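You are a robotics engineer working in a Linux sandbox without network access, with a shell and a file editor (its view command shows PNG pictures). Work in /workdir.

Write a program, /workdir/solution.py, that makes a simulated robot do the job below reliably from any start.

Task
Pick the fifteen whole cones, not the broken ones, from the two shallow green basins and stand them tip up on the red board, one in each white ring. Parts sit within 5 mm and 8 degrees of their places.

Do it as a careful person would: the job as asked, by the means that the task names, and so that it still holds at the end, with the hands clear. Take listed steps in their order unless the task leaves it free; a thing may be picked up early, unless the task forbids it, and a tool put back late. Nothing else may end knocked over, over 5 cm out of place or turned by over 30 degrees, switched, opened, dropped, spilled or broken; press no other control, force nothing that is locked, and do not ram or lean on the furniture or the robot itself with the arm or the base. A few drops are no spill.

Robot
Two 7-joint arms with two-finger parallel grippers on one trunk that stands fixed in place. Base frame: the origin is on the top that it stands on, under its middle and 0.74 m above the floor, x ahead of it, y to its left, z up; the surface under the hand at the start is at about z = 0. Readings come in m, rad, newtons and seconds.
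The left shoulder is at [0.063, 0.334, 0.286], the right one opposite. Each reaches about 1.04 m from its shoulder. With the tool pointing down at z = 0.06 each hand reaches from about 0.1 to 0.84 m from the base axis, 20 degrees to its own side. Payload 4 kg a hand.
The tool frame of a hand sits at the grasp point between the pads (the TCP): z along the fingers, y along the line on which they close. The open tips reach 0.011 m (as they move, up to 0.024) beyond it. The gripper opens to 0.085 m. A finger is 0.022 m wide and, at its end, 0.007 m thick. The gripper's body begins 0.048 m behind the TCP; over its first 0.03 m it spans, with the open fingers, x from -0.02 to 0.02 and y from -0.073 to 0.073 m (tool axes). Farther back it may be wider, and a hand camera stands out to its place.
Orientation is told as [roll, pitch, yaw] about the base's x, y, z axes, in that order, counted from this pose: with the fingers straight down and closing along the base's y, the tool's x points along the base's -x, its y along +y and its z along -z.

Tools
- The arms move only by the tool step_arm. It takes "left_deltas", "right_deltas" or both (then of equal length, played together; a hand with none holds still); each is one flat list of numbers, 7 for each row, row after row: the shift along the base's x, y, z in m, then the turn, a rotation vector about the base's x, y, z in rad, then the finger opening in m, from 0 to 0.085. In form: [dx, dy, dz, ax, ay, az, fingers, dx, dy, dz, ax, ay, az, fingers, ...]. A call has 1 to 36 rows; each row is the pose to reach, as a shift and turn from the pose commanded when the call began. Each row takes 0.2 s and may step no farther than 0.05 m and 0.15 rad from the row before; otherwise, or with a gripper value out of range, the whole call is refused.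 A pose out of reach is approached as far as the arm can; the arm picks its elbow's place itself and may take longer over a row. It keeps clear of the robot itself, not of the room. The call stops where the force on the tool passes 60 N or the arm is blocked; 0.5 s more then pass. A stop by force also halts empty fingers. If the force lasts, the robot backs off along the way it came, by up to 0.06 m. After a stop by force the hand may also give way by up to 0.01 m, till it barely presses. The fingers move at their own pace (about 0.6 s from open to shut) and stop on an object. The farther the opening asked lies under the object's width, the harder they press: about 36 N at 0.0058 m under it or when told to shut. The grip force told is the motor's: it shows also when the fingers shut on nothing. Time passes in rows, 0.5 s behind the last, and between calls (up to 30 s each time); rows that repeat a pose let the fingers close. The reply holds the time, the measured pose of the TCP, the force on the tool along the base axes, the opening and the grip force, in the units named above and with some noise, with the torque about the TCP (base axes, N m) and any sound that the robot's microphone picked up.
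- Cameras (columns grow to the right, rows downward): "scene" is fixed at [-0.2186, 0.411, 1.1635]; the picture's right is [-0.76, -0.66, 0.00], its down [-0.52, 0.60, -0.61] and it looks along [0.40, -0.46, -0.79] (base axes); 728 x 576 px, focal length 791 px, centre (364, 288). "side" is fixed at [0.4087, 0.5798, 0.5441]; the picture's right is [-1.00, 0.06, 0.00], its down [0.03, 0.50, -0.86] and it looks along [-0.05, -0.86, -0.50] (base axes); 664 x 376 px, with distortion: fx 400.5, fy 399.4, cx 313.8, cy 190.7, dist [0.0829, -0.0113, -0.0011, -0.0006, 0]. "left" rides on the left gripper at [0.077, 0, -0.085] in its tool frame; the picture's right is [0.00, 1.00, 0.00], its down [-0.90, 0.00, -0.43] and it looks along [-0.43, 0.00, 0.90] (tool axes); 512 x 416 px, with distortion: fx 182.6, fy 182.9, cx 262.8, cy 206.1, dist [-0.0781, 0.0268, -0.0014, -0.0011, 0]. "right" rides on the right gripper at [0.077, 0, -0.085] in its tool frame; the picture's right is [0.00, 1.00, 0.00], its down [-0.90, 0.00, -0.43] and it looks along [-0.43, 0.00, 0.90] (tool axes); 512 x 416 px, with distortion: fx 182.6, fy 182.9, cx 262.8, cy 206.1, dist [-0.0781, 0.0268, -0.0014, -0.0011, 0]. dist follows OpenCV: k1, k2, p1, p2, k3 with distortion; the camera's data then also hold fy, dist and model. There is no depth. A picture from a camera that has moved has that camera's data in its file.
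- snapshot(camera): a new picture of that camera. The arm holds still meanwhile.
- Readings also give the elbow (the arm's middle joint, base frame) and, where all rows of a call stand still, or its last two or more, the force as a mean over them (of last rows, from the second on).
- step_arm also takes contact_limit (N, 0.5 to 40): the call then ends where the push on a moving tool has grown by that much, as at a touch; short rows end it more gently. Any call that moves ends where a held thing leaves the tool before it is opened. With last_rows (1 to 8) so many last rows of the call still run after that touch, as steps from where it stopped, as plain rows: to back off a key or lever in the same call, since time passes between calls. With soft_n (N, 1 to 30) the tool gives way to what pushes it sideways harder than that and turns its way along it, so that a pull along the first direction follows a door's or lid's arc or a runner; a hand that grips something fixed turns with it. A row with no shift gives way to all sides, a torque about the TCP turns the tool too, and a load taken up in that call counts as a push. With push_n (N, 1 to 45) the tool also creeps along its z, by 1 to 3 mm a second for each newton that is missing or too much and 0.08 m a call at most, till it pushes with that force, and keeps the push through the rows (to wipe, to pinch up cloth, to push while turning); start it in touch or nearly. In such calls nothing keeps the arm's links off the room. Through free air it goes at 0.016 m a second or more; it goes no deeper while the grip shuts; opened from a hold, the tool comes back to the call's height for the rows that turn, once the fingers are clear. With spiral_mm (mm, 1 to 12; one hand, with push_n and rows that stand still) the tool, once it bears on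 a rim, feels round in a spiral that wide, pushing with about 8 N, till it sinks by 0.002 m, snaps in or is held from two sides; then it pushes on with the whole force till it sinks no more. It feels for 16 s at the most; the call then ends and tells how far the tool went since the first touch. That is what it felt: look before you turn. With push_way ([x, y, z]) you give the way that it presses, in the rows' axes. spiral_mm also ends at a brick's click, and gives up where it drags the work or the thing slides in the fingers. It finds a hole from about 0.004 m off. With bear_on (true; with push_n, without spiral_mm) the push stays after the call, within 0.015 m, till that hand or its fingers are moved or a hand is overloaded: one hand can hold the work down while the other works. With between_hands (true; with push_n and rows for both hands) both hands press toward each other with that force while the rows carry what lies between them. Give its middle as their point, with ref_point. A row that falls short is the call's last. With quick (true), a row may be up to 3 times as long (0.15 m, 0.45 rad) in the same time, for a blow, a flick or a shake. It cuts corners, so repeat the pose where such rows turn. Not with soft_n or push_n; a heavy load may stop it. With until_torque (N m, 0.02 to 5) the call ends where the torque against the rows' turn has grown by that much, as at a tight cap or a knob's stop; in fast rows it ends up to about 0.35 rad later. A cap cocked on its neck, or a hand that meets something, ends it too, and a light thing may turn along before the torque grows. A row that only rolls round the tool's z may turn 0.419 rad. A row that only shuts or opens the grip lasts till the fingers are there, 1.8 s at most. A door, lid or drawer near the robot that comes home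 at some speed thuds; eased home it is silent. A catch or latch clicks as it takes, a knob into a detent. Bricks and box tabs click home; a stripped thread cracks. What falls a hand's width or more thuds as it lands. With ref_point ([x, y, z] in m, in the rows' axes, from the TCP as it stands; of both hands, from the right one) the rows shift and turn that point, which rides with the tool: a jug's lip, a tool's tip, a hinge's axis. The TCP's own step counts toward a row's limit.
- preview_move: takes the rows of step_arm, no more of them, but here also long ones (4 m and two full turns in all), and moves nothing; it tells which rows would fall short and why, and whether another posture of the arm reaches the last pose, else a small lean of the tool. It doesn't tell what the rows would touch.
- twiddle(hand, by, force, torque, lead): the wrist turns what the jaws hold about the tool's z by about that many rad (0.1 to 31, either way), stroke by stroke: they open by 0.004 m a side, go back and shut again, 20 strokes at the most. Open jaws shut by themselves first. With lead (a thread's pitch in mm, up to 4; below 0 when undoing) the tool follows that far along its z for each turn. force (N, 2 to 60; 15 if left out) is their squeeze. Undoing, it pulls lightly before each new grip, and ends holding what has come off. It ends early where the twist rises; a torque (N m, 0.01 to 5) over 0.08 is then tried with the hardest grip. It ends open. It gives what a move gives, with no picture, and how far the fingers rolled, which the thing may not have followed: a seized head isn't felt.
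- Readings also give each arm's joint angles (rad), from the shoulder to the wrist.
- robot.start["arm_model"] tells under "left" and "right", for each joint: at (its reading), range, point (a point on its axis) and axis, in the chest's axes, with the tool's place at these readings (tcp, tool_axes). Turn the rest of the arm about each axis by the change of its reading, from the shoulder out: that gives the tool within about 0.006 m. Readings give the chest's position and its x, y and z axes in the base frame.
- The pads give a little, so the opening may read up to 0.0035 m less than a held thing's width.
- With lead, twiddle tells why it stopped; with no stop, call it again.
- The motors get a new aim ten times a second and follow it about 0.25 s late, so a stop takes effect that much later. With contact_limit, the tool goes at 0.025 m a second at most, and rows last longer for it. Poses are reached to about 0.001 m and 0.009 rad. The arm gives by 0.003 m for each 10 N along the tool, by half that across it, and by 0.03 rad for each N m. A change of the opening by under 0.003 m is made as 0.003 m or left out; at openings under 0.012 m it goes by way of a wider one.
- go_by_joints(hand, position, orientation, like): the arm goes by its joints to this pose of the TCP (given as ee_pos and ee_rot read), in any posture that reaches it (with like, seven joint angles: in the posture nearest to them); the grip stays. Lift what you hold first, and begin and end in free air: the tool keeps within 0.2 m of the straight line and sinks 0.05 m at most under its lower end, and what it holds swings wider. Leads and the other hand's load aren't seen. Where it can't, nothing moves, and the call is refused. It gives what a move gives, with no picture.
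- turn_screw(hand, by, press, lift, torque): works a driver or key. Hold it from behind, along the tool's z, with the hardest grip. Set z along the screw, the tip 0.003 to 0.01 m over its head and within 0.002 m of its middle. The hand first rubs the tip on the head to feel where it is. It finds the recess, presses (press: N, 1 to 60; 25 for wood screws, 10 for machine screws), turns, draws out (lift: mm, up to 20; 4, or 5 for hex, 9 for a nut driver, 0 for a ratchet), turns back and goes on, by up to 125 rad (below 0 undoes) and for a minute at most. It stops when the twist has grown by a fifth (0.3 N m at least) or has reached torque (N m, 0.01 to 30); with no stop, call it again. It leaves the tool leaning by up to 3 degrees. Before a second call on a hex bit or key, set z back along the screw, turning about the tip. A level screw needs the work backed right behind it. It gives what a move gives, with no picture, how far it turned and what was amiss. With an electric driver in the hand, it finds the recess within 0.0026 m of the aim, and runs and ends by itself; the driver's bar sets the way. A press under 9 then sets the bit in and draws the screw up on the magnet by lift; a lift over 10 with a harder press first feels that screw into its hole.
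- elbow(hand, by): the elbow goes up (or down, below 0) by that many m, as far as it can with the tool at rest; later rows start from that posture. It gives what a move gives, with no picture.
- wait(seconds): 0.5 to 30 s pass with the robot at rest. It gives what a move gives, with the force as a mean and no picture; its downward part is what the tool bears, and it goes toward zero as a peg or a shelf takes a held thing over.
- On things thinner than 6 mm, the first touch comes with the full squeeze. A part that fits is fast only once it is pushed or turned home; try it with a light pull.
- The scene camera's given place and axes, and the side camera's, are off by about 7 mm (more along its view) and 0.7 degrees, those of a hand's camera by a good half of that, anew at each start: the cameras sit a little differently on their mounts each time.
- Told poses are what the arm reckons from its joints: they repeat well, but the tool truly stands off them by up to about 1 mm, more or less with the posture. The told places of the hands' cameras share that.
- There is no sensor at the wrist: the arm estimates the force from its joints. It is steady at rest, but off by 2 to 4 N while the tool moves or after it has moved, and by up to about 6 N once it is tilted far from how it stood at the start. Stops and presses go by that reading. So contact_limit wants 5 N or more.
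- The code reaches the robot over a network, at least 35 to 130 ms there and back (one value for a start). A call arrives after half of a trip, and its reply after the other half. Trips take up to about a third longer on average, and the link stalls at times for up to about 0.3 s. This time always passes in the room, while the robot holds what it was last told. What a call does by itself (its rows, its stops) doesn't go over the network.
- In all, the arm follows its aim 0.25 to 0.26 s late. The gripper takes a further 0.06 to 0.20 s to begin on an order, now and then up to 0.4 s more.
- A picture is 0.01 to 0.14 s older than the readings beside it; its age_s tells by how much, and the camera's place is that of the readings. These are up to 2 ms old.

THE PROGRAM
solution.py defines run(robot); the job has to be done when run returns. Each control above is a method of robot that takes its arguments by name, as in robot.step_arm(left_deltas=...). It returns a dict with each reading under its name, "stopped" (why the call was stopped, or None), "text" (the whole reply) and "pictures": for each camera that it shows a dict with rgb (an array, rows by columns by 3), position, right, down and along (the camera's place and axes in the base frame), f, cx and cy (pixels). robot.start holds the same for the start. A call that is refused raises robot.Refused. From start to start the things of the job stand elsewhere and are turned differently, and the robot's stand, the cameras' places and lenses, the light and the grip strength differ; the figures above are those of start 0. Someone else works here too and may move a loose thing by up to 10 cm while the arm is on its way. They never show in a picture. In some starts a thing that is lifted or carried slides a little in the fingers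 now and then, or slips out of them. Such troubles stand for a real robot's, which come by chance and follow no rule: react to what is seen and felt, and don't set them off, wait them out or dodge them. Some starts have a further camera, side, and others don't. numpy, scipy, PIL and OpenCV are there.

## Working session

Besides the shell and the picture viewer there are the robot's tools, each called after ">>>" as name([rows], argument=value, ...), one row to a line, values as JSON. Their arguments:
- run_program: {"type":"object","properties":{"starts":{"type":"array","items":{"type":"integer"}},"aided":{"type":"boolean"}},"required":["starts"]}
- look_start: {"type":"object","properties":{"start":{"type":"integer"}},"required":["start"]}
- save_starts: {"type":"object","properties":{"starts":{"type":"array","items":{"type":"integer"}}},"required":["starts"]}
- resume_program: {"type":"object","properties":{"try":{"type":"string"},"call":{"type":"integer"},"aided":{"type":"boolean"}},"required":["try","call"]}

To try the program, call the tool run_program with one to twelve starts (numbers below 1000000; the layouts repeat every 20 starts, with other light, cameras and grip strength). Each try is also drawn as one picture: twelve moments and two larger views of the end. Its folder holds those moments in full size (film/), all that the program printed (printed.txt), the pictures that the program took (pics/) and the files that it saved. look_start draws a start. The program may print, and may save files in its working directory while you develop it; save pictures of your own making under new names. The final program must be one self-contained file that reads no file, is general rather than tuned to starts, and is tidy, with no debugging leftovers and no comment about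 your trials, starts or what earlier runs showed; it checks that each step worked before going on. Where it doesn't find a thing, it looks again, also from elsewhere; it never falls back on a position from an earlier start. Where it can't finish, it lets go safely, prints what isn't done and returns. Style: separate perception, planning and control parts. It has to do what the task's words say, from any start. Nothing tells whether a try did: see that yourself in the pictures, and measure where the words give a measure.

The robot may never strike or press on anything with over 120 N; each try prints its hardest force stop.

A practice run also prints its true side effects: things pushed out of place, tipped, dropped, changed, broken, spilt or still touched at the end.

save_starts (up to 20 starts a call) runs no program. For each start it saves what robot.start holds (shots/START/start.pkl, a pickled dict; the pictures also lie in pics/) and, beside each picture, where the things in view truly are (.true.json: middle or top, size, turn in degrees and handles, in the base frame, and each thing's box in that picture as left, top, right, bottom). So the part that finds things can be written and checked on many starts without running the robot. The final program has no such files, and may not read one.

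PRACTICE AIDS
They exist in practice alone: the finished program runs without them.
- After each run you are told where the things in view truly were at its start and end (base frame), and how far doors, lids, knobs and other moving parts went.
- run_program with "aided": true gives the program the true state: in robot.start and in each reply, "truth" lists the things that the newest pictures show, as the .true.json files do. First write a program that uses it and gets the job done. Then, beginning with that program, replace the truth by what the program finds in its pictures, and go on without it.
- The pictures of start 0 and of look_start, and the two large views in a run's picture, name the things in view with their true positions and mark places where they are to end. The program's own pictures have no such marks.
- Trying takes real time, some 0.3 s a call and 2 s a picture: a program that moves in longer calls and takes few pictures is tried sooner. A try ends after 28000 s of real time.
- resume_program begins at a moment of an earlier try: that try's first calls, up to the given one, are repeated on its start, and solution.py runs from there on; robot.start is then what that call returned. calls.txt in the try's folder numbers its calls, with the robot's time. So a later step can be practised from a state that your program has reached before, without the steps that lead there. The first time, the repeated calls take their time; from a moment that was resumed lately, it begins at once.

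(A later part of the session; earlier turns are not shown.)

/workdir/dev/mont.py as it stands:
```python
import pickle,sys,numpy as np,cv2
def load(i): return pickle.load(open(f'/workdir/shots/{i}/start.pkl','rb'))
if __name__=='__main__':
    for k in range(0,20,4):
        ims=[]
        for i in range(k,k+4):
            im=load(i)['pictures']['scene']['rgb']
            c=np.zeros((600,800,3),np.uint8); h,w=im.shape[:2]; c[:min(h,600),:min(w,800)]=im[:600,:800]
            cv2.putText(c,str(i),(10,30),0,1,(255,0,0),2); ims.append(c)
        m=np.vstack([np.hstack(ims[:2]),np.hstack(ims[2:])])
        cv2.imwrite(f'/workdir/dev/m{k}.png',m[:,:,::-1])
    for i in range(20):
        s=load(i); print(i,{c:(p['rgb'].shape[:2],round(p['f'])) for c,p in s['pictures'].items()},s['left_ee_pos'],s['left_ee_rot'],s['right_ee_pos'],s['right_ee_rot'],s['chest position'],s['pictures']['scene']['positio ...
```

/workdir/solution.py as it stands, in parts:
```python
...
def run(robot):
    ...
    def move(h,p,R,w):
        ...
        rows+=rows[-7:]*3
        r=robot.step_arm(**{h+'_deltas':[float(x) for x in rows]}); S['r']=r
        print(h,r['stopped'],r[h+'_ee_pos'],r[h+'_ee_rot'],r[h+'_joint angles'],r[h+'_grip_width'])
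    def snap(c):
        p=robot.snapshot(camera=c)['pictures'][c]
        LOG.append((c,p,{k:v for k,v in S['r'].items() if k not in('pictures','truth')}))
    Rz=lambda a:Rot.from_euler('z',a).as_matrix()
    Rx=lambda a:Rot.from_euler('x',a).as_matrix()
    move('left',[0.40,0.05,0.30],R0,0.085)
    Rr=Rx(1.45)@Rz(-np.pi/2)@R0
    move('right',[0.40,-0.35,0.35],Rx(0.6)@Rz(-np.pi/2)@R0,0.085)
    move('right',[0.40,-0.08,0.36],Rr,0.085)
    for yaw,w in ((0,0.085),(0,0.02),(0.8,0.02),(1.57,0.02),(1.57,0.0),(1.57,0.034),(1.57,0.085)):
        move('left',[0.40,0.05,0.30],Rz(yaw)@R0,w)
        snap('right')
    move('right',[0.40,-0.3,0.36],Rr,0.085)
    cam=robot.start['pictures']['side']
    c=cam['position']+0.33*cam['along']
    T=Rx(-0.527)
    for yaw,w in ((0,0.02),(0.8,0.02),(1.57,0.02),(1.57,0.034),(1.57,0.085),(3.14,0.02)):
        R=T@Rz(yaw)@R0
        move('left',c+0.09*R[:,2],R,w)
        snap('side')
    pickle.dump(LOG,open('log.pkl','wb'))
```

>>> run_program(starts=[0])

```text
start 0: the program ran to its end; ended at 34 s after 30 calls; force stops 0; side effects: none; picture: runs/003_start0/film.png
truly, at the start (base frame, m): whole cone middle [0.245, 0.125, 0.01], turned -76.0 degrees; whole cone middle [0.224, 0.007, 0.01], turned -106.0 degrees; whole cone middle [0.292, 0.022, 0.01], turned 0.0 degrees; whole cone middle [0.304, -0.031, 0.01], turned 14.0 degrees; whole cone middle [0.304, 0.082, 0.01], turned 129.0 degrees; whole cone middle [0.307, 0.144, 0.01], turned -8.0 degrees; whole cone middle [0.361, 0.096, 0.01], turned -90.0 degrees; whole cone middle [0.364, 0.02, 0.01], turned 50.0 degrees; whole cone middle [0.209, -0.531, 0.01], turned -24.0 degrees; whole cone middle [0.192, -0.585, 0.01], turned -176.0 degrees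; whole cone middle [0.269, -0.66, 0.01], turned 75.0 degrees; whole cone middle [0.267, -0.582, 0.01], turned 100.0 degrees; whole cone middle [0.347, -0.582, 0.01], turned 166.0 degrees; whole cone middle [0.263, -0.503, 0.01], turned -72.0 degrees; whole cone middle [0.323, -0.641, 0.01], turned 98.0 degrees; broken cone middle [0.317, -0.517, 0.012], turned 87.0 degrees
truly, at the end (base frame, m): whole cone middle [0.245, 0.125, 0.01], turned -76.0 degrees; whole cone middle [0.224, 0.007, 0.01], turned -106.0 degrees; whole cone middle [0.292, 0.022, 0.01], turned 0.0 degrees; whole cone middle [0.304, -0.031, 0.01], turned 14.0 degrees; whole cone middle [0.304, 0.082, 0.01], turned 129.0 degrees; whole cone middle [0.307, 0.144, 0.01], turned -8.0 degrees; whole cone middle [0.361, 0.096, 0.01], turned -90.0 degrees; whole cone middle [0.364, 0.02, 0.01], turned 50.0 degrees; whole cone middle [0.209, -0.531, 0.01], turned -24.0 degrees; whole cone middle [0.192, -0.585, 0.01], turned -176.0 degrees; whole cone middle [0.267, -0.582, 0.01], turned 100.0 degrees; whole cone middle [0.347, -0.582, 0.01], turned 166.0 degrees; whole cone middle [0.263, -0.503, 0.01], turned -72.0 degrees; green cone tray middle [0.452, 0.38, 0.02], turned -90.0 degrees; red cone tray middle [0.27, 0.38, 0.02], turned -90.0 degrees; broken cone middle [0.317, -0.517, 0.012], turned 87.0 degrees
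left None [0.4, 0.05, 0.3002] [0.0, -0.002, 0.001] [0.513, 0.34, -0.244, 1.477, 0.084, 1.333, 2.375] 0.0853
right None [0.3988, -0.405, 0.3479] [0.118, 0.424, -1.047] [0.382, 0.648, 1.59, 1.527, -0.721, 2.051, -3.056] 0.0853
right None [0.3981, -0.4031, 0.3467] [0.117, 0.425, -1.047] [0.387, 0.648, 1.59, 1.534, -0.721, 2.047, -3.058] 0.0853
left None [0.4002, 0.0498, 0.3002] [0.0, -0.002, 0.001] [0.513, 0.342, -0.244, 1.477, 0.084, 1.333, 2.375] 0.0853
left None [0.3997, 0.0505, 0.3001] [-0.007, 0.005, 0.002] [0.506, 0.34, -0.246, 1.478, 0.075, 1.333, 2.384] 0.0196
left None [0.3999, 0.0499, 0.2996] [0.007, 0.0, 0.796] [0.607, 0.337, -0.112, 1.475, 0.038, 1.34, 1.623] 0.0196
left None [0.4001, 0.0499, 0.3001] [0.002, 0.0, 1.567] [0.723, 0.326, 0.054, 1.484, -0.019, 1.333, 0.906] 0.0196
left None [0.4001, 0.0499, 0.3001] [0.002, 0.0, 1.567] [0.723, 0.326, 0.054, 1.484, -0.019, 1.333, 0.906] 0.0
left None [0.4001, 0.05, 0.3001] [0.002, 0.0, 1.576] [0.724, 0.326, 0.054, 1.484, -0.019, 1.333, 0.899] 0.034
left None [0.3998, 0.0499, 0.2997] [-0.009, 0.002, 1.567] [0.728, 0.319, 0.052, 1.496, -0.012, 1.319, 0.901] 0.0853
right None [0.3976, -0.4022, 0.3466] [0.126, 0.436, -1.052] [0.38, 0.646, 1.587, 1.539, -0.724, 2.053, -3.06] 0.0853
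left None [0.3922, 0.2494, 0.3003] [-0.522, 0.0, 0.003] [-1.227, 0.44, -1.381, 1.854, -0.096, 1.133, 3.056] 0.0204
left None [0.3923, 0.2497, 0.3006] [-0.384, 0.37, 0.73] [-1.183, 0.363, -1.248, 1.854, -0.202, 1.154, 2.379] 0.0204
left None [0.392, 0.2498, 0.3003] [-0.005, 0.527, 1.567] [-1.068, 0.267, -1.031, 1.859, -0.323, 1.187, 1.752] 0.0204
left None [0.3921, 0.2498, 0.3003] [-0.005, 0.527, 1.567] [-1.068, 0.267, -1.031, 1.859, -0.323, 1.187, 1.752] 0.0344
left None [0.3921, 0.2497, 0.3001] [0.011, 0.527, 1.574] [-1.054, 0.278, -1.026, 1.85, -0.312, 1.196, 1.735] 0.0853
left None [0.392, 0.2492, 0.3007] [0.52, 0.002, 3.14] [-0.819, 0.188, -0.7, 1.861, -0.419, 1.232, 0.286] 0.0196
```

```bash
cd /workdir; ls runs/003_start0; python3 - <<'E'
import pickle,numpy as np,cv2
from scipy.spatial.transform import Rotation as Rot
L=pickle.load(open('runs/003_start0/log.pkl','rb'))
R0=np.diag([-1.,1,-1])
ims=[]
for c,p,r in L:
    if c!='side': continue
    P=np.array(r['left_ee_pos']); R=Rot.from_euler('xyz',r['left_ee_rot']).as_matrix()@R0
    K=np.array([[p['f'],0,p['cx']],[0,p['fy'],p['cy']],[0,0,1]]); C=np.array([p['right'],p['down'],p['along']])
    # rectify onto the tool plane facing the camera
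    al=R.T@p['along']; 
    ax=np.array([0,1,0.]) if abs(al[0])>0.5 else np.array([1.,0,0])
    s=3000
    u,v=np.meshgrid(np.arange(-0.11,0.11,1/s),np.arange(-0.24,0.04,1/s))
    X=P+(u[...,None]*ax+v[...,None]*np.array([0,0,1.]))@R.T
    uv,_=cv2.projectPoints(((X.reshape(-1,3)-p['position'])@C.T),np.zeros(3),np.zeros(3),K,p['dist'])
    uv=uv.reshape(u.shape+(2,)).astype(np.float32)
    im=cv2.remap(p['rgb'],uv[...,0],uv[...,1],cv2.INTER_CUBIC)
    im=(255*(im/255.)**0.6).astype(np.uint8)
    for x in range(-100,101,20):
        cv2.line(im,(int((x/1000+.11)*s),0),(int((x/1000+.11)*s),10000),(255,0,0) if x==0 else (0,200,255),1); cv2.putText(im,str(x),(int((x/1000+.11)*s),12),0,.4,(255,0,0))
    for z in range(-220,41,20):
        cv2.line(im,(0,int((z/1000+.24)*s)),(10000,int((z/1000+.24)*s)),(255,0,0) if z==0 else (0,200,255),1); cv2.putText(im,str(z),(0,int((z/1000+.24)*s)),0,.4,(255,0,0))
    ims.append(im); print(al)
cv2.imwrite('dev/hand.png',np.hstack([ims[0],ims[2],ims[5]])[:,:,::-1])
E
```

```text
calls.txt
film
film.png
log.pkl
pics
printed.txt
solution.py
[ 0.05278877 -0.49728128  0.86597979]
[ 0.3896545  -0.30659659  0.86842629]
[0.49323805 0.05126594 0.86838031]
[0.49323805 0.05126594 0.86838031]
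[0.49293587 0.04340855 0.86898001]
[-0.04983078  0.49926376  0.86501383]
```

View /workdir/dev/hand.png

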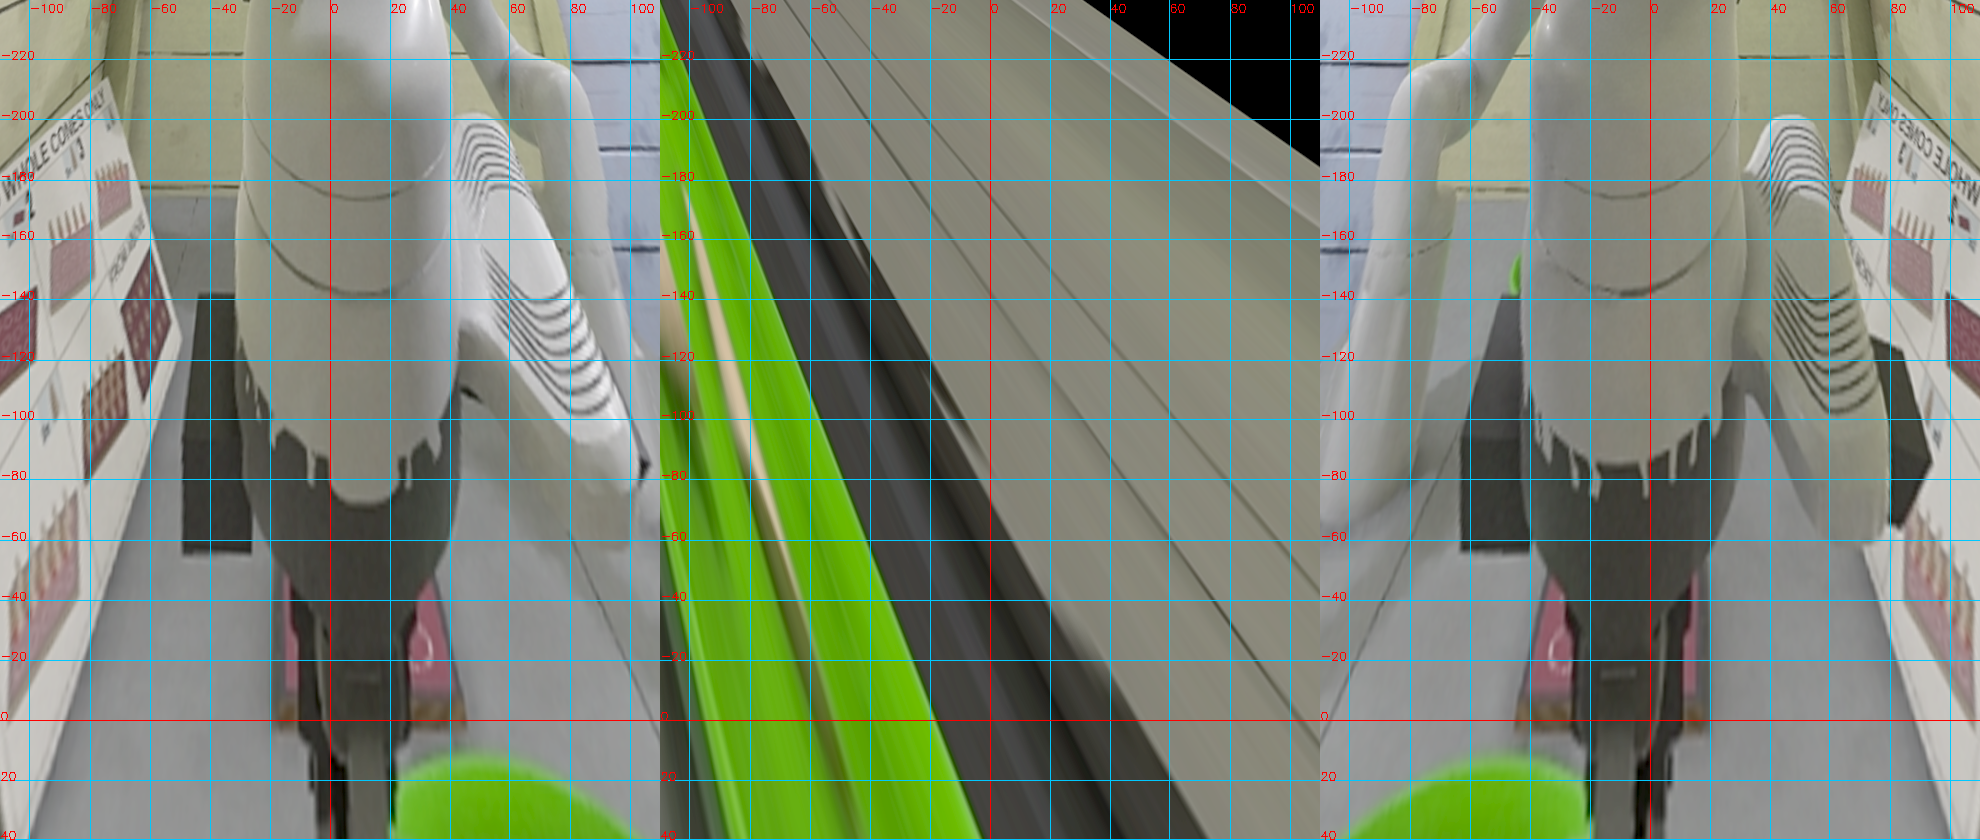

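```bash
cd /workdir; python3 - <<'E'
s=open('solution.py').read()
a=s.index("    move('left',[0.40,0.05,0.30],R0,0.085)"); b=s.index("    cam=robot.start")
s=s[:a]+"    move('left',[0.40,0.1,0.30],R0,0.085)\n"+s[b:]
s=s.replace("T=Rx(-0.527)","T=Rx(0.527)").replace("0.33*cam","0.36*cam").replace("c+0.09*R","c+0.08*R")
open('solution.py','w').write(s)
E
cat > dev/handpic.py <<'E'
import pickle,numpy as np,cv2,sys
from scipy.spatial.transform import Rotation as Rot
L=pickle.load(open(sys.argv[1]+'/log.pkl','rb'))
R0=np.diag([-1.,1,-1])
ims=[]
for c,p,r in L:
    if c!='side': continue
    P=np.array(r['left_ee_pos']); R=Rot.from_euler('xyz',r['left_ee_rot']).as_matrix()@R0
    K=np.array([[p['f'],0,p['cx']],[0,p['fy'],p['cy']],[0,0,1]]); C=np.array([p['right'],p['down'],p['along']])
    al=R.T@p['along']; 
    ax=np.array([0,1,0.]) if abs(al[0])>0.5 else np.array([1.,0,0])
    s=3000
    u,v=np.meshgrid(np.arange(-0.11,0.11,1/s),np.arange(-0.24,0.04,1/s))
    X=P+(u[...,None]*ax+v[...,None]*np.array([0,0,1.]))@R.T
    uv,_=cv2.projectPoints(((X.reshape(-1,3)-p['position'])@C.T),np.zeros(3),np.zeros(3),K,p['dist'])
    uv=uv.reshape(u.shape+(2,)).astype(np.float32)
    im=cv2.remap(p['rgb'],uv[...,0],uv[...,1],cv2.INTER_CUBIC)
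    im=(255*(im/255.)**0.6).astype(np.uint8)
    for x in range(-100,101,20):
        cv2.line(im,(int((x/1000+.11)*s),0),(int((x/1000+.11)*s),10000),(255,0,0) if x==0 else (0,200,255),1); cv2.putText(im,str(x),(int((x/1000+.11)*s),12),0,.4,(255,0,0))
    for z in range(-220,41,20):
        cv2.line(im,(0,int((z/1000+.24)*s)),(10000,int((z/1000+.24)*s)),(255,0,0) if z==0 else (0,200,255),1); cv2.putText(im,str(z),(0,int((z/1000+.24)*s)),0,.4,(255,0,0))
    ims.append(im); print(al)
cv2.imwrite('dev/hand.png',np.hstack([ims[0],ims[2],ims[5]])[:,:,::-1])
E
```

```text
(no output)
```

>>> run_program(starts=[0])

```text
start 0: the program ran to its end; ended at 16 s after 13 calls; force stops 0; side effects: none; picture: runs/004_start0/film.png
truly, at the start (base frame, m): whole cone middle [0.245, 0.125, 0.01], turned -76.0 degrees; whole cone middle [0.224, 0.007, 0.01], turned -106.0 degrees; whole cone middle [0.292, 0.022, 0.01], turned 0.0 degrees; whole cone middle [0.304, -0.031, 0.01], turned 14.0 degrees; whole cone middle [0.304, 0.082, 0.01], turned 129.0 degrees; whole cone middle [0.307, 0.144, 0.01], turned -8.0 degrees; whole cone middle [0.361, 0.096, 0.01], turned -90.0 degrees; whole cone middle [0.364, 0.02, 0.01], turned 50.0 degrees; whole cone middle [0.209, -0.531, 0.01], turned -24.0 degrees; whole cone middle [0.192, -0.585, 0.01], turned -176.0 degrees; whole cone middle [0.269, -0.66, 0.01], turned 75.0 degrees; whole cone middle [0.267, -0.582, 0.01], turned 100.0 degrees; whole cone middle [0.347, -0.582, 0.01], turned 166.0 degrees; whole cone middle [0.263, -0.503, 0.01], turned -72.0 degrees; whole cone middle [0.323, -0.641, 0.01], turned 98.0 degrees; broken cone middle [0.317, -0.517, 0.012], turned 87.0 degrees
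truly, at the end (base frame, m): whole cone middle [0.245, 0.125, 0.01], turned -76.0 degrees; whole cone middle [0.224, 0.007, 0.01], turned -106.0 degrees; whole cone middle [0.292, 0.022, 0.01], turned 0.0 degrees; whole cone middle [0.304, -0.031, 0.01], turned 14.0 degrees; whole cone middle [0.304, 0.082, 0.01], turned 129.0 degrees; whole cone middle [0.307, 0.144, 0.01], turned -8.0 degrees; whole cone middle [0.361, 0.096, 0.01], turned -90.0 degrees; whole cone middle [0.364, 0.02, 0.01], turned 50.0 degrees; whole cone middle [0.209, -0.531, 0.01], turned -24.0 degrees; whole cone middle [0.192, -0.585, 0.01], turned -176.0 degrees; whole cone middle [0.269, -0.66, 0.01], turned 75.0 degrees; whole cone middle [0.267, -0.582, 0.01], turned 100.0 degrees; whole cone middle [0.347, -0.582, 0.01], turned 166.0 degrees; whole cone middle [0.263, -0.503, 0.01], turned -72.0 degrees; whole cone middle [0.323, -0.641, 0.01], turned 98.0 degrees; green cone tray middle [0.452, 0.38, 0.02], turned -90.0 degrees
left None [0.3998, 0.0997, 0.3004] [0.0, -0.002, 0.001] [0.41, 0.271, -0.241, 1.573, 0.066, 1.306, 2.48] 0.0853
left None [0.3906, 0.3093, 0.294] [0.527, 0.002, 0.002] [0.361, 0.225, -0.154, 1.791, 0.492, 1.429, 2.478] 0.02
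left None [0.3911, 0.3094, 0.2938] [0.388, -0.363, 0.726] [0.468, 0.222, -0.017, 1.792, 0.468, 1.415, 1.716] 0.02
left None [0.3903, 0.3095, 0.2942] [-0.002, -0.534, 1.571] [0.543, 0.216, 0.065, 1.801, 0.463, 1.407, 0.949] 0.02
left None [0.3903, 0.3096, 0.2942] [-0.002, -0.522, 1.569] [0.536, 0.211, 0.065, 1.801, 0.454, 1.401, 0.962] 0.034
left None [0.3908, 0.3095, 0.2933] [0.003, -0.525, 1.568] [0.538, 0.218, 0.065, 1.799, 0.456, 1.403, 0.96] 0.0853
left None [0.3914, 0.309, 0.2945] [-0.527, -0.004, -3.138] [0.682, 0.22, 0.243, 1.796, 0.426, 1.393, -0.574] 0.0204
```

```bash
cd /workdir; python3 dev/handpic.py runs/004_start0
```

```text
[ 5.09203953e-02 -9.98700701e-01  5.94305774e-04]
[ 0.74919082 -0.66234557  0.00279218]
[ 0.99870714  0.0503626  -0.00663259]
[0.99879945 0.0486604  0.00530613]
[0.99885289 0.04777921 0.0025262 ]
[-5.12889084e-02  9.98681755e-01  7.28354387e-04]
```

View /workdir/dev/hand.png

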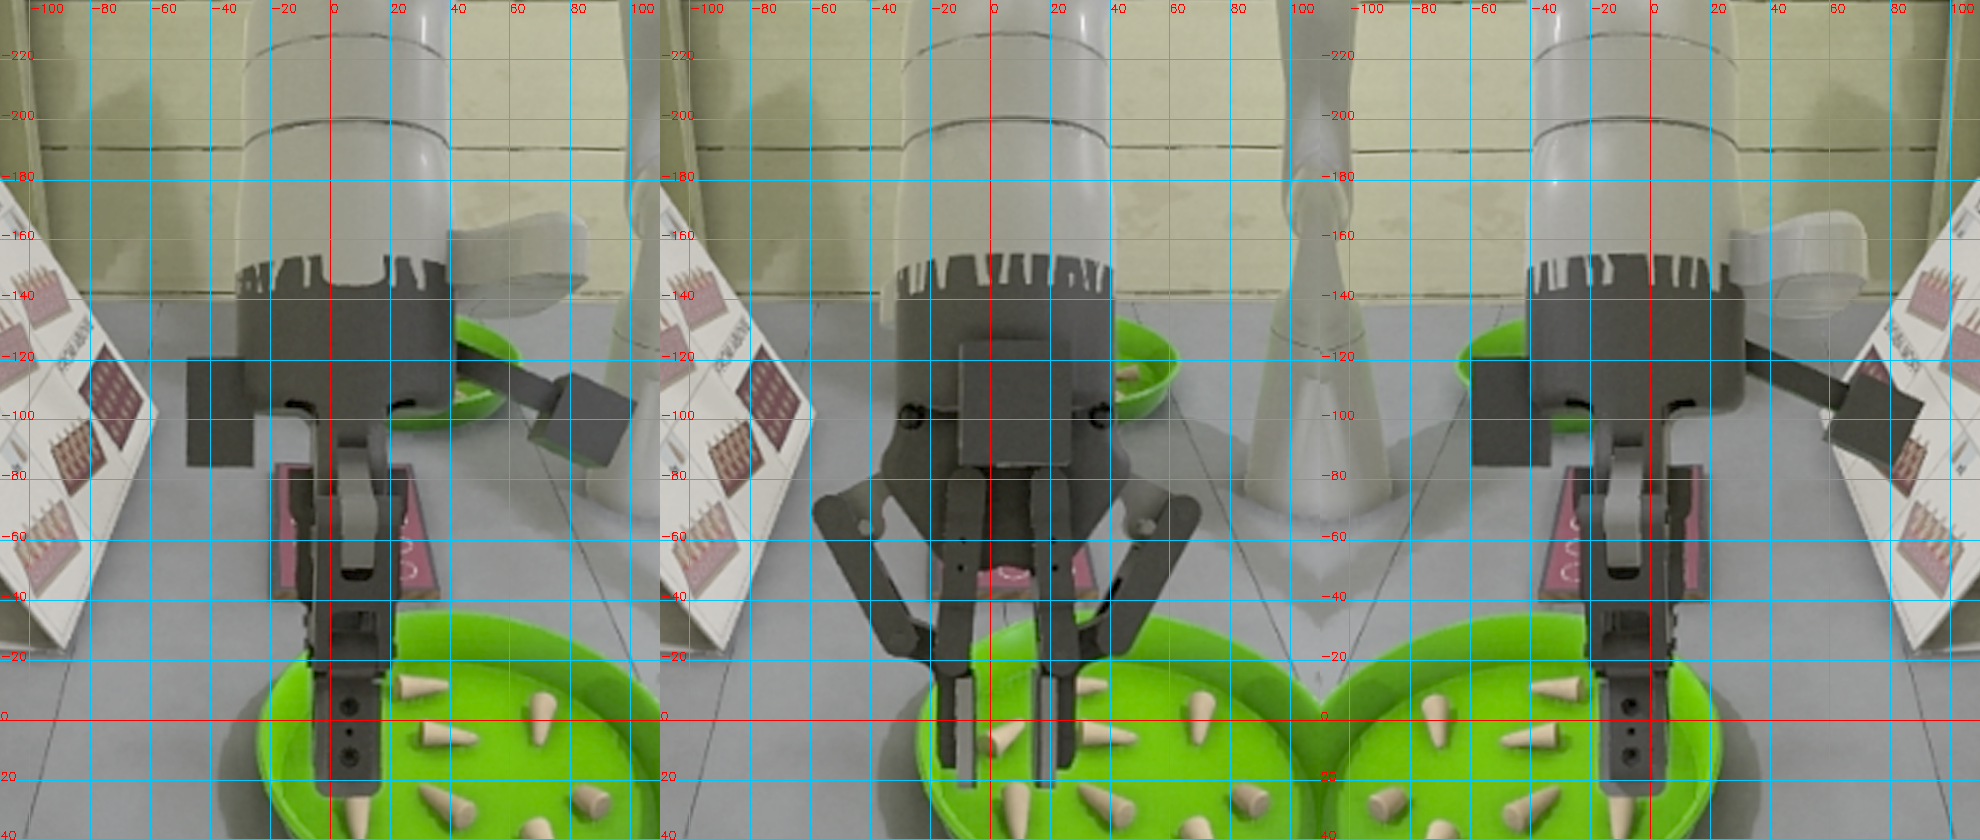

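```bash
cd /workdir; cat > dev/top.py <<'E'
import pickle,numpy as np,cv2,json,glob
from mont import load
def proj(p,X):
    C=np.array([p['right'],p['down'],p['along']]); Y=(X.reshape(-1,3)-p['position'])@C.T
    K=np.array([[p['f'],0,p['cx']],[0,p.get('fy',p['f']),p['cy']],[0,0,1]])
    Y[:,2]=np.maximum(Y[:,2],1e-3)
    return cv2.projectPoints(Y,np.zeros(3),np.zeros(3),K,np.array(p.get('dist',np.zeros(5)),float))[0].reshape(X.shape[:-1]+(2,)).astype(np.float32)
ims=[]
for i in range(20):
    s=load(i); p=s['pictures']['scene']
    st=0.003
    x,y=np.meshgrid(np.arange(0.85,-0.1,-st),np.arange(0.6,-1.0,-st),indexing='ij')
    uv=proj(p,np.dstack([x,y,0*x+0.012])); im=cv2.remap(p['rgb'],uv[...,0],uv[...,1],1)
    f=im.astype(float)+1
    red=((f[...,0]>1.4*f[...,1])&(f[...,2]>f[...,1]*1.0)&(x>0.1)&(x<.55)).astype(np.uint8)
    red=cv2.morphologyEx(red,cv2.MORPH_CLOSE,np.ones((3,3)))
    n,l,stt,c=cv2.connectedComponentsWithStats(red); k=1+np.argmax(stt[1:,4])
    r=cv2.minAreaRect(np.column_stack([x[l==k],y[l==k]]).astype(np.float32))
    th=json.load(open(f'/workdir/shots/{i}/pics/000_scene.true.json'))['things']
    th={tuple(t['centre']):t for ff in glob.glob(f'/workdir/shots/{i}/pics/*.true.json') for t in json.load(open(ff))['things']}.values()
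    P=np.array([t['centre'][:2] for t in th if t['name']=='whole cone'])
    L=P[P[:,1]>r[0][1]]; R=P[P[:,1]<r[0][1]]
    dm=np.linalg.norm(P[:,None]-P[None],axis=2)+np.eye(len(P))
    print(i,'board',np.round(r[0],3),np.round(r[1],3),round(r[2]),'L',len(L),L.mean(0).round(3),'R',R.mean(0).round(3),'rmin',np.linalg.norm(P-[.06,-.33],axis=1).min().round(3),'rmax',np.linalg.norm(P-[.06,-.33],axis=1).max().round(3),'dmin',dm.min().round(3),[(t['name'],t['centre'],t['yaw']) for t in th if 'whole' not in t['name'] and 'broken' not in t['name']])
    for b in ((.06,.33),(.06,-.33),(0,0)): cv2.circle(im,(int((0.6-b[1])/st),int((.85-b[0])/st)),15,(255,0,0),1)
    cv2.putText(im,str(i),(5,20),0,.7,(255,0,0),2); ims.append(im)
cv2.imwrite('/workdir/dev/top.png',np.vstack([np.hstack([ims[j] for j in r]) for r in ((0,1,2),(3,8,12),(13,16,19))])[:,:,::-1])
E
cd dev; python3 top.py
```

```text
0 board [ 0.356 -0.225] [0.204 0.129] 90 L 8 [0.3   0.058] R [ 0.267 -0.583] rmin 0.25 rmax 0.534 dmin 0.054 []
1 board [0.335 0.04 ] [0.129 0.207] 0 L 8 [0.355 0.32 ] R [ 0.3   -0.277] rmin 0.171 rmax 0.797 dmin 0.054 [('shallow basin', [0.34, 0.32, 0.021], 96.0)]
2 board [ 0.346 -0.075] [0.216 0.132] 90 L 8 [0.295 0.242] R [ 0.301 -0.375] rmin 0.173 rmax 0.704 dmin 0.054 []
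3 board [ 0.338 -0.314] [0.129 0.207] 0 L 8 [ 0.325 -0.019] R [ 0.286 -0.595] rmin 0.271 rmax 0.48 dmin 0.054 []
4 board [ 0.353 -0.373] [0.134 0.216] 1 L 8 [ 0.349 -0.04 ] R [ 0.275 -0.654] rmin 0.313 rmax 0.484 dmin 0.054 []
5 board [ 0.334 -0.257] [0.207 0.126] 90 L 8 [0.293 0.033] R [ 0.284 -0.588] rmin 0.27 rmax 0.513 dmin 0.054 []
6 board [ 0.347 -0.372] [0.129 0.21 ] 0 L 8 [ 0.314 -0.022] R [ 0.33  -0.666] rmin 0.309 rmax 0.511 dmin 0.054 []
7 board [ 0.352 -0.28 ] [0.213 0.132] 90 L 8 [0.254 0.02 ] R [ 0.287 -0.574] rmin 0.255 rmax 0.483 dmin 0.054 []
8 board [ 0.296 -0.424] [0.213 0.129] 90 L 8 [ 0.3   -0.102] R [ 0.286 -0.73 ] rmin 0.255 rmax 0.54 dmin 0.054 []
9 board [ 0.358 -0.42 ] [0.132 0.21 ] 0 L 8 [ 0.342 -0.087] R [ 0.267 -0.737] rmin 0.289 rmax 0.53 dmin 0.054 [('shallow basin', [0.33, -0.079, 0.021], 65.0)]
10 board [ 0.341 -0.21 ] [0.129 0.21 ] 0 L 8 [0.32  0.096] R [ 0.348 -0.535] rmin 0.278 rmax 0.573 dmin 0.054 []
11 board [ 0.359 -0.317] [0.213 0.133] 89 L 8 [ 0.282 -0.011] R [ 0.291 -0.604] rmin 0.284 rmax 0.466 dmin 0.054 []
12 board [ 0.385 -0.3  ] [0.216 0.138] 90 L 8 [0.256 0.004] R [ 0.289 -0.6  ] rmin 0.276 rmax 0.474 dmin 0.054 []
13 board [ 0.346 -0.257] [0.132 0.207] 0 L 8 [0.278 0.052] R [ 0.348 -0.589] rmin 0.309 rmax 0.525 dmin 0.053 [('cone leaflet', [0.64, -0.253, 0.133], -91.0)]
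14 board [ 0.313 -0.264] [0.132 0.21 ] 0 L 8 [0.328 0.057] R [ 0.32  -0.571] rmin 0.28 rmax 0.548 dmin 0.054 [('shallow basin', [0.313, 0.057, 0.021], 96.0)]
15 board [ 0.301 -0.357] [0.21  0.132] 90 L 8 [ 0.276 -0.056] R [ 0.225 -0.67 ] rmin 0.261 rmax 0.452 dmin 0.055 []
16 board [ 0.341 -0.363] [0.129 0.21 ] 0 L 8 [ 0.289 -0.075] R [ 0.247 -0.659] rmin 0.255 rmax 0.455 dmin 0.054 []
17 board [ 0.286 -0.271] [0.213 0.132] 90 L 8 [0.31  0.068] R [ 0.296 -0.592] rmin 0.276 rmax 0.545 dmin 0.054 []
18 board [ 0.286 -0.255] [0.126 0.204] 0 L 8 [0.279 0.064] R [ 0.36  -0.588] rmin 0.319 rmax 0.523 dmin 0.054 [('shallow basin', [0.362, -0.585, 0.021], 115.0)]
19 board [ 0.326 -0.057] [0.21  0.129] 90 L 8 [0.307 0.236] R [ 0.336 -0.386] rmin 0.211 rmax 0.696 dmin 0.054 [('cone leaflet', [0.675, -0.124, 0.133], -88.0)]
```

View /workdir/dev/top.png

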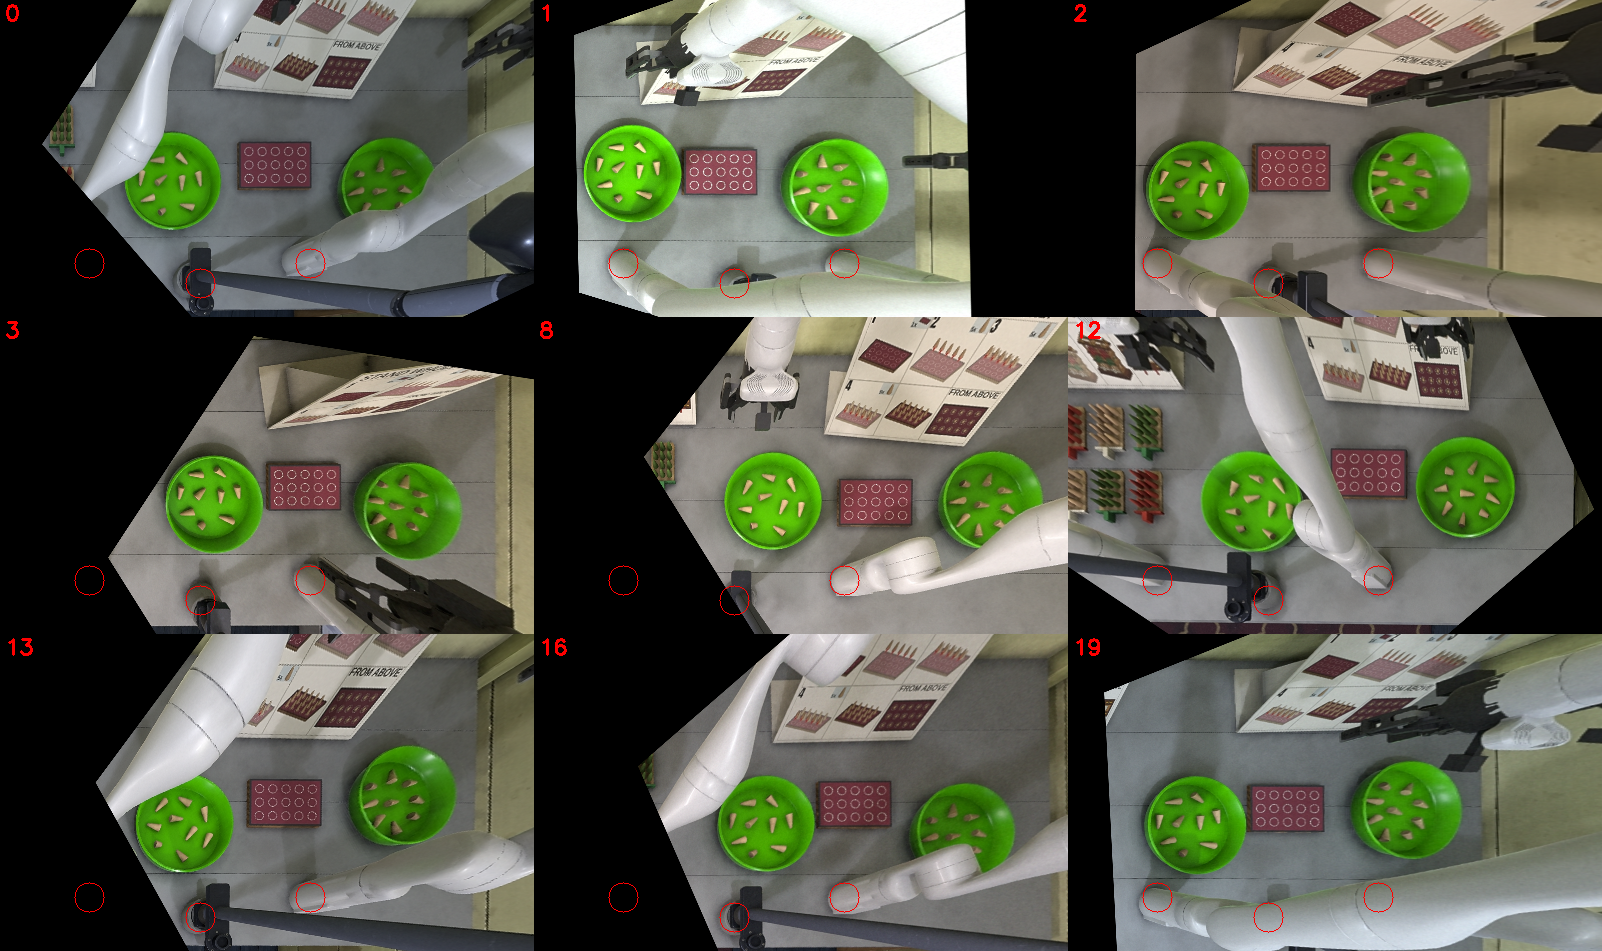

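```bash
cd /workdir; cat > dev/kin0.py <<'E'
import pickle,numpy as np
from scipy.spatial.transform import Rotation as Rot
R0=np.diag([-1.,1,-1])
class Arm:
    def __init__(s,start,h):
        m=start['arm_model'][h]; s.at=np.array(m['at']); s.P=np.array(m['point'])+start['chest position']; s.A=np.array(m['axis']); s.A/=np.linalg.norm(s.A,axis=1)[:,None]
        s.tcp=np.array(m['tcp'])+start['chest position']; s.R=np.array(m['tool_axes']).T; s.rng=np.array(m['range'])
    def fk(s,q):
        R=np.eye(3); t=np.zeros(3); P=[];A=[]
        for i in range(7):
            P.append(R@s.P[i]+t); A.append(R@s.A[i])
            Ri=Rot.from_rotvec(s.A[i]*(q[i]-s.at[i])).as_matrix()
            t=R@(s.P[i]-Ri@s.P[i])+t; R=R@Ri
        return R@s.tcp+t,R@s.R,np.array(P),np.array(A)
    def step(s,q,p,R,W=np.ones(7)):
        for _ in range(3):
            p0,Ra,P,A=s.fk(q); J=np.vstack([np.cross(A,p0-P).T,A.T]); e=np.r_[p-p0,Rot.from_matrix(R@Ra.T).as_rotvec()]
            q=q+W*(J.T@np.linalg.solve((J*W)@J.T+1e-6*np.eye(6),e))
        return q
    def line(s,q,p,R,W=np.ones(7)):
        p0,Ra,_,_=s.fk(q); rv=Rot.from_matrix(R@Ra.T).as_rotvec()
        for a in np.linspace(0,1,30)[1:]: q=s.step(q,p0+a*(p-p0),Rot.from_rotvec(a*rv).as_matrix()@Ra,W)
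        return q
if __name__=='__main__':
    st=pickle.load(open('/workdir/shots/0/start.pkl','rb')); a=Arm(st,'left')
    np.set_printoptions(precision=3,suppress=True,linewidth=150)
    import re,ast
    for run in ('003','004'):
        q=np.array(st['left_joint angles'])
        for l in open(f'/workdir/runs/{run}_start0/printed.txt'):
            if not l.startswith('left'): continue
            p,r,q1=[np.array(ast.literal_eval(x)) for x in re.findall(r'\[.*?\]',l)]
            R=Rot.from_euler('xyz',r).as_matrix()@R0
            qq=a.line(q,p,R); print(q1-q,qq-q1,(a.fk(q1)[0]-p)*1000); q=q1
E
python3 dev/kin0.py
```

```text
[-0.094 -0.459 -0.068  0.793 -0.043 -0.33  -0.046] [ 0.016 -0.002  0.022  0.003 -0.007 -0.002  0.008] [0.527 0.13  0.453]
[0.    0.002 0.    0.    0.    0.    0.   ] [ 0.001 -0.002 -0.001  0.001  0.001 -0.001  0.001] [ 0.351  0.316 -0.415]
[-0.007 -0.002 -0.002  0.001 -0.009  0.     0.009] [-0.001 -0.001  0.     0.002 -0.    -0.002  0.   ] [ 0.078 -0.334  0.321]
[ 0.101 -0.003  0.134 -0.003 -0.037  0.007 -0.761] [ 0.012 -0.001  0.017  0.001 -0.006 -0.002  0.006] [-0.306  0.168  0.011]
[ 0.116 -0.011  0.166  0.009 -0.057 -0.007 -0.717] [-0.017  0.002 -0.023 -0.001  0.008 -0.    -0.006] [-0.192  0.121  0.426]
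[0. 0. 0. 0. 0. 0. 0.] [-0.     0.001 -0.    -0.    -0.    -0.     0.001] [-0.192  0.121  0.426]
[ 0.001  0.     0.     0.     0.     0.    -0.007] [-0.     0.001  0.001 -0.    -0.001 -0.     0.   ] [-0.473 -0.319  0.426]
[ 0.004 -0.007 -0.002  0.012  0.007 -0.014  0.002] [-0.001  0.001  0.001 -0.001 -0.001 -0.001  0.   ] [-0.772 -0.251  0.243]
[-1.955  0.121 -1.433  0.358 -0.084 -0.186  2.155] [ 1.247 -0.31   1.657  0.034 -0.463  0.184  0.535] [-0.629 -0.008 -0.04 ]
[ 0.044 -0.077  0.133  0.    -0.106  0.021 -0.677] [ 0.055 -0.052  0.108 -0.001 -0.064  0.017  0.073] [-0.711  0.131 -0.247]
[ 0.115 -0.096  0.217  0.005 -0.121  0.033 -0.627] [-0.002  0.002 -0.004 -0.     0.002 -0.002 -0.003] [-0.302 -0.009  0.078]
[0. 0. 0. 0. 0. 0. 0.] [ 0.001  0.001  0.    -0.001  0.001 -0.001 -0.001] [-0.402 -0.009  0.078]
[ 0.014  0.011  0.005 -0.009  0.011  0.009 -0.017] [ 0.003  0.     0.001 -0.001  0.001 -0.001 -0.002] [-0.502  0.269 -0.086]
[ 0.235 -0.09   0.326  0.011 -0.107  0.036 -1.449] [-0.018  0.005 -0.024 -0.001  0.005 -0.002 -0.006] [-0.081  0.226  0.061]
[-0.197 -0.528 -0.065  0.889 -0.061 -0.357  0.059] [ 0.019 -0.004  0.026  0.003 -0.006 -0.003  0.009] [-0.286 -0.526 -0.098]
[-0.049 -0.046  0.087  0.218  0.426  0.123 -0.002] [ 0.018 -0.     0.024  0.    -0.005 -0.002  0.007] [ 0.209 -0.468  0.289]
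[ 0.107 -0.003  0.137  0.001 -0.024 -0.014 -0.762] [-0.03   0.001 -0.036 -0.001  0.004  0.004 -0.006] [0.28  0.302 0.111]
[ 0.075 -0.006  0.082  0.009 -0.005 -0.008 -0.767] [ 0.01   0.001  0.011  0.    -0.002 -0.002  0.003] [-0.23   0.725  0.607]
[-0.007 -0.005  0.     0.    -0.009 -0.006  0.013] [ 0.001  0.001  0.     0.001  0.001 -0.002 -0.002] [-0.196  0.094  0.406]
[ 0.002  0.007  0.    -0.002  0.002  0.002 -0.002] [-0.001 -0.     0.     0.    -0.001 -0.001  0.   ] [-0.127 -0.13   0.1  ]
[ 0.144  0.002  0.178 -0.003 -0.03  -0.01  -1.534] [ 0.016  0.001  0.021  0.001 -0.005 -0.003  0.006] [-0.167  0.163  0.523]
```

```bash
cd /workdir; cat > solution.py <<'E'
import time, pickle, numpy as np
from scipy.spatial.transform import Rotation as Rot
R0=np.diag([-1.,1,-1]); D=np.pi/180
def rpy(R): return Rot.from_matrix(R@R0).as_euler('xyz').tolist()
def pose(r,h): return np.array(r[h+'_ee_pos']), Rot.from_euler('xyz',r[h+'_ee_rot']).as_matrix()@R0
def tool(head,al): return Rot.from_euler('z',head-np.pi).as_matrix()@R0@Rot.from_euler('y',al).as_matrix()
LOG=[]
def run(robot):
    S={'r':robot.start}
    C={h:pose(robot.start,h) for h in('left','right')}
    def move(h,p,R,w,hold=1,sp=0.045,**kw):
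        p0,Ra=C[h]
        d=np.array(p)-p0; rv=Rot.from_matrix(R@Ra.T).as_rotvec()
        n=int(max(1,np.ceil(np.linalg.norm(d)/sp),np.ceil(np.linalg.norm(rv)/0.14)))
        rows=[]
        for i in range(1,n+1): rows+= list(d*i/n)+list(rv*i/n)+[w]
        rows+=rows[-7:]*hold
        r=robot.step_arm(**{h+'_deltas':[float(x) for x in rows]},**kw); S['r']=r
        C[h]=(np.array(p),R) if not r['stopped'] else pose(r,h)
        P,Q=pose(r,h)
        print(r['t'],h,r['stopped'],((P-p)*1000).round(1),Rot.from_matrix(Q@R.T).as_rotvec().round(3),r[h+'_joint angles'],r[h+'_grip_width'],r[h+'_finger_force'],r[h+'_wrist_force'])
    def snap(c,tag=''):
        rr=robot.snapshot(camera=c); p=rr['pictures'][c]
        LOG.append((c,tag,p,{k:v for k,v in S['r'].items() if k not in('pictures','truth')},rr['truth']))
        P,Q=pose(S['r'],'right')
        t=min(rr['truth'],key=lambda t:np.linalg.norm(np.array(t['centre'])-P-0.02*Q[:,2]) if 'cone' in t['name'] else 9)
        print('   ',tag,t['name'],t['centre'],t['yaw'],t['tilt'],'in tool',((np.array(t['centre'])-P)@Q*1000).round(1))
    move('left',[0.35,0.35,0.35],R0,0.085)
    h='right'
    move(h,[0.4,-0.26,0.2],R0,0.085); snap(h,'board')
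    move(h,[0.36,0.06,0.2],R0,0.085); snap(h,'basin')
    for (cx,cy,ud),th,hc,w,goal in (((0.361,0.096,-90),38,0.021,0.0,(0.385,-0.34)),((0.364,0.02,-130),38,0.021,0.012,(0.345,-0.34)),((0.304,0.082,-51),38,0.018,0.0,(0.305,-0.34))):
        th*=D; u=np.array([np.cos(ud*D),np.sin(ud*D),0]); a=np.cos(9*D)*u-np.array([0,0,np.sin(9*D)])
        base=np.array([cx,cy,0.0101])-0.021*a
        R=tool(ud*D,-th)
        corner=np.r_[base[:2],0.004+0.002]+hc*u
        p=corner-R@[0.011,0,0.0238]
        move(h,p+[0,0,0.11],tool(ud*D,0),0.032)
        move(h,p+[0,0,0.07],R,0.032); snap(h,'pregrasp')
        move(h,p+[0,0,0.015],R,0.032)
        move(h,p,R,0.032,contact_limit=8); snap(h,'around')
        move(h,p,R,w,hold=3); snap(h,'closed')
        move(h,p+[0,0,0.08],R,w); snap(h,'lifted')
        bt=(base-p)@R
        R2=tool(-90*D,99*D-th)
        p2=np.r_[goal,0.012]-R2@bt
        move(h,[0.35,-0.15,0.13],tool(-90*D,0),w)
        move(h,p2+[0,0,0.06],R2,w); snap(h,'over'); snap('side','over')
        move(h,p2+[0,0,0.006],R2,w); snap(h,'near')
        move(h,p2+[0,0,0.0],R2,w,contact_limit=6); snap(h,'down')
        move(h,C[h][0],R2,0.026,hold=3); snap(h,'open')
        move(h,p2+[0,0,0.08],R2,0.026); snap(h,'up')
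        move(h,[0.35,-0.15,0.13],tool(-90*D,0),0.032)
    for src,goal,tip,w in (((0.385,-0.34),(0.385,-0.18),0.015,0.0),((0.345,-0.34),(0.345,-0.18),0.004,0.011)):
        R=tool(-180*D,0); p=np.r_[src,0.012+tip+0.0238]
        move(h,p+[0,0,0.06],R,0.028); snap(h,'pre2')
        move(h,p,R,0.028); move(h,p,R,w,hold=3); snap(h,'closed2')
        move(h,p+[0,0,0.05],R,w); snap(h,'lift2')
        p=np.r_[goal,p[2]]
        move(h,p+[0,0,0.05],R,w); snap(h,'over2')
        move(h,p+[0,0,0.005],R,w); move(h,p-[0,0,0.004],R,w,contact_limit=6); snap(h,'down2')
        move(h,C[h][0],R,0.026,hold=3); move(h,p+[0,0,0.06],R,0.026); snap(h,'up2')
    move(h,[0.4,-0.26,0.2],R0,0.085); snap(h,'board')
    pickle.dump(LOG,open('log.pkl','wb'))
E
```

```text
(no output)
```

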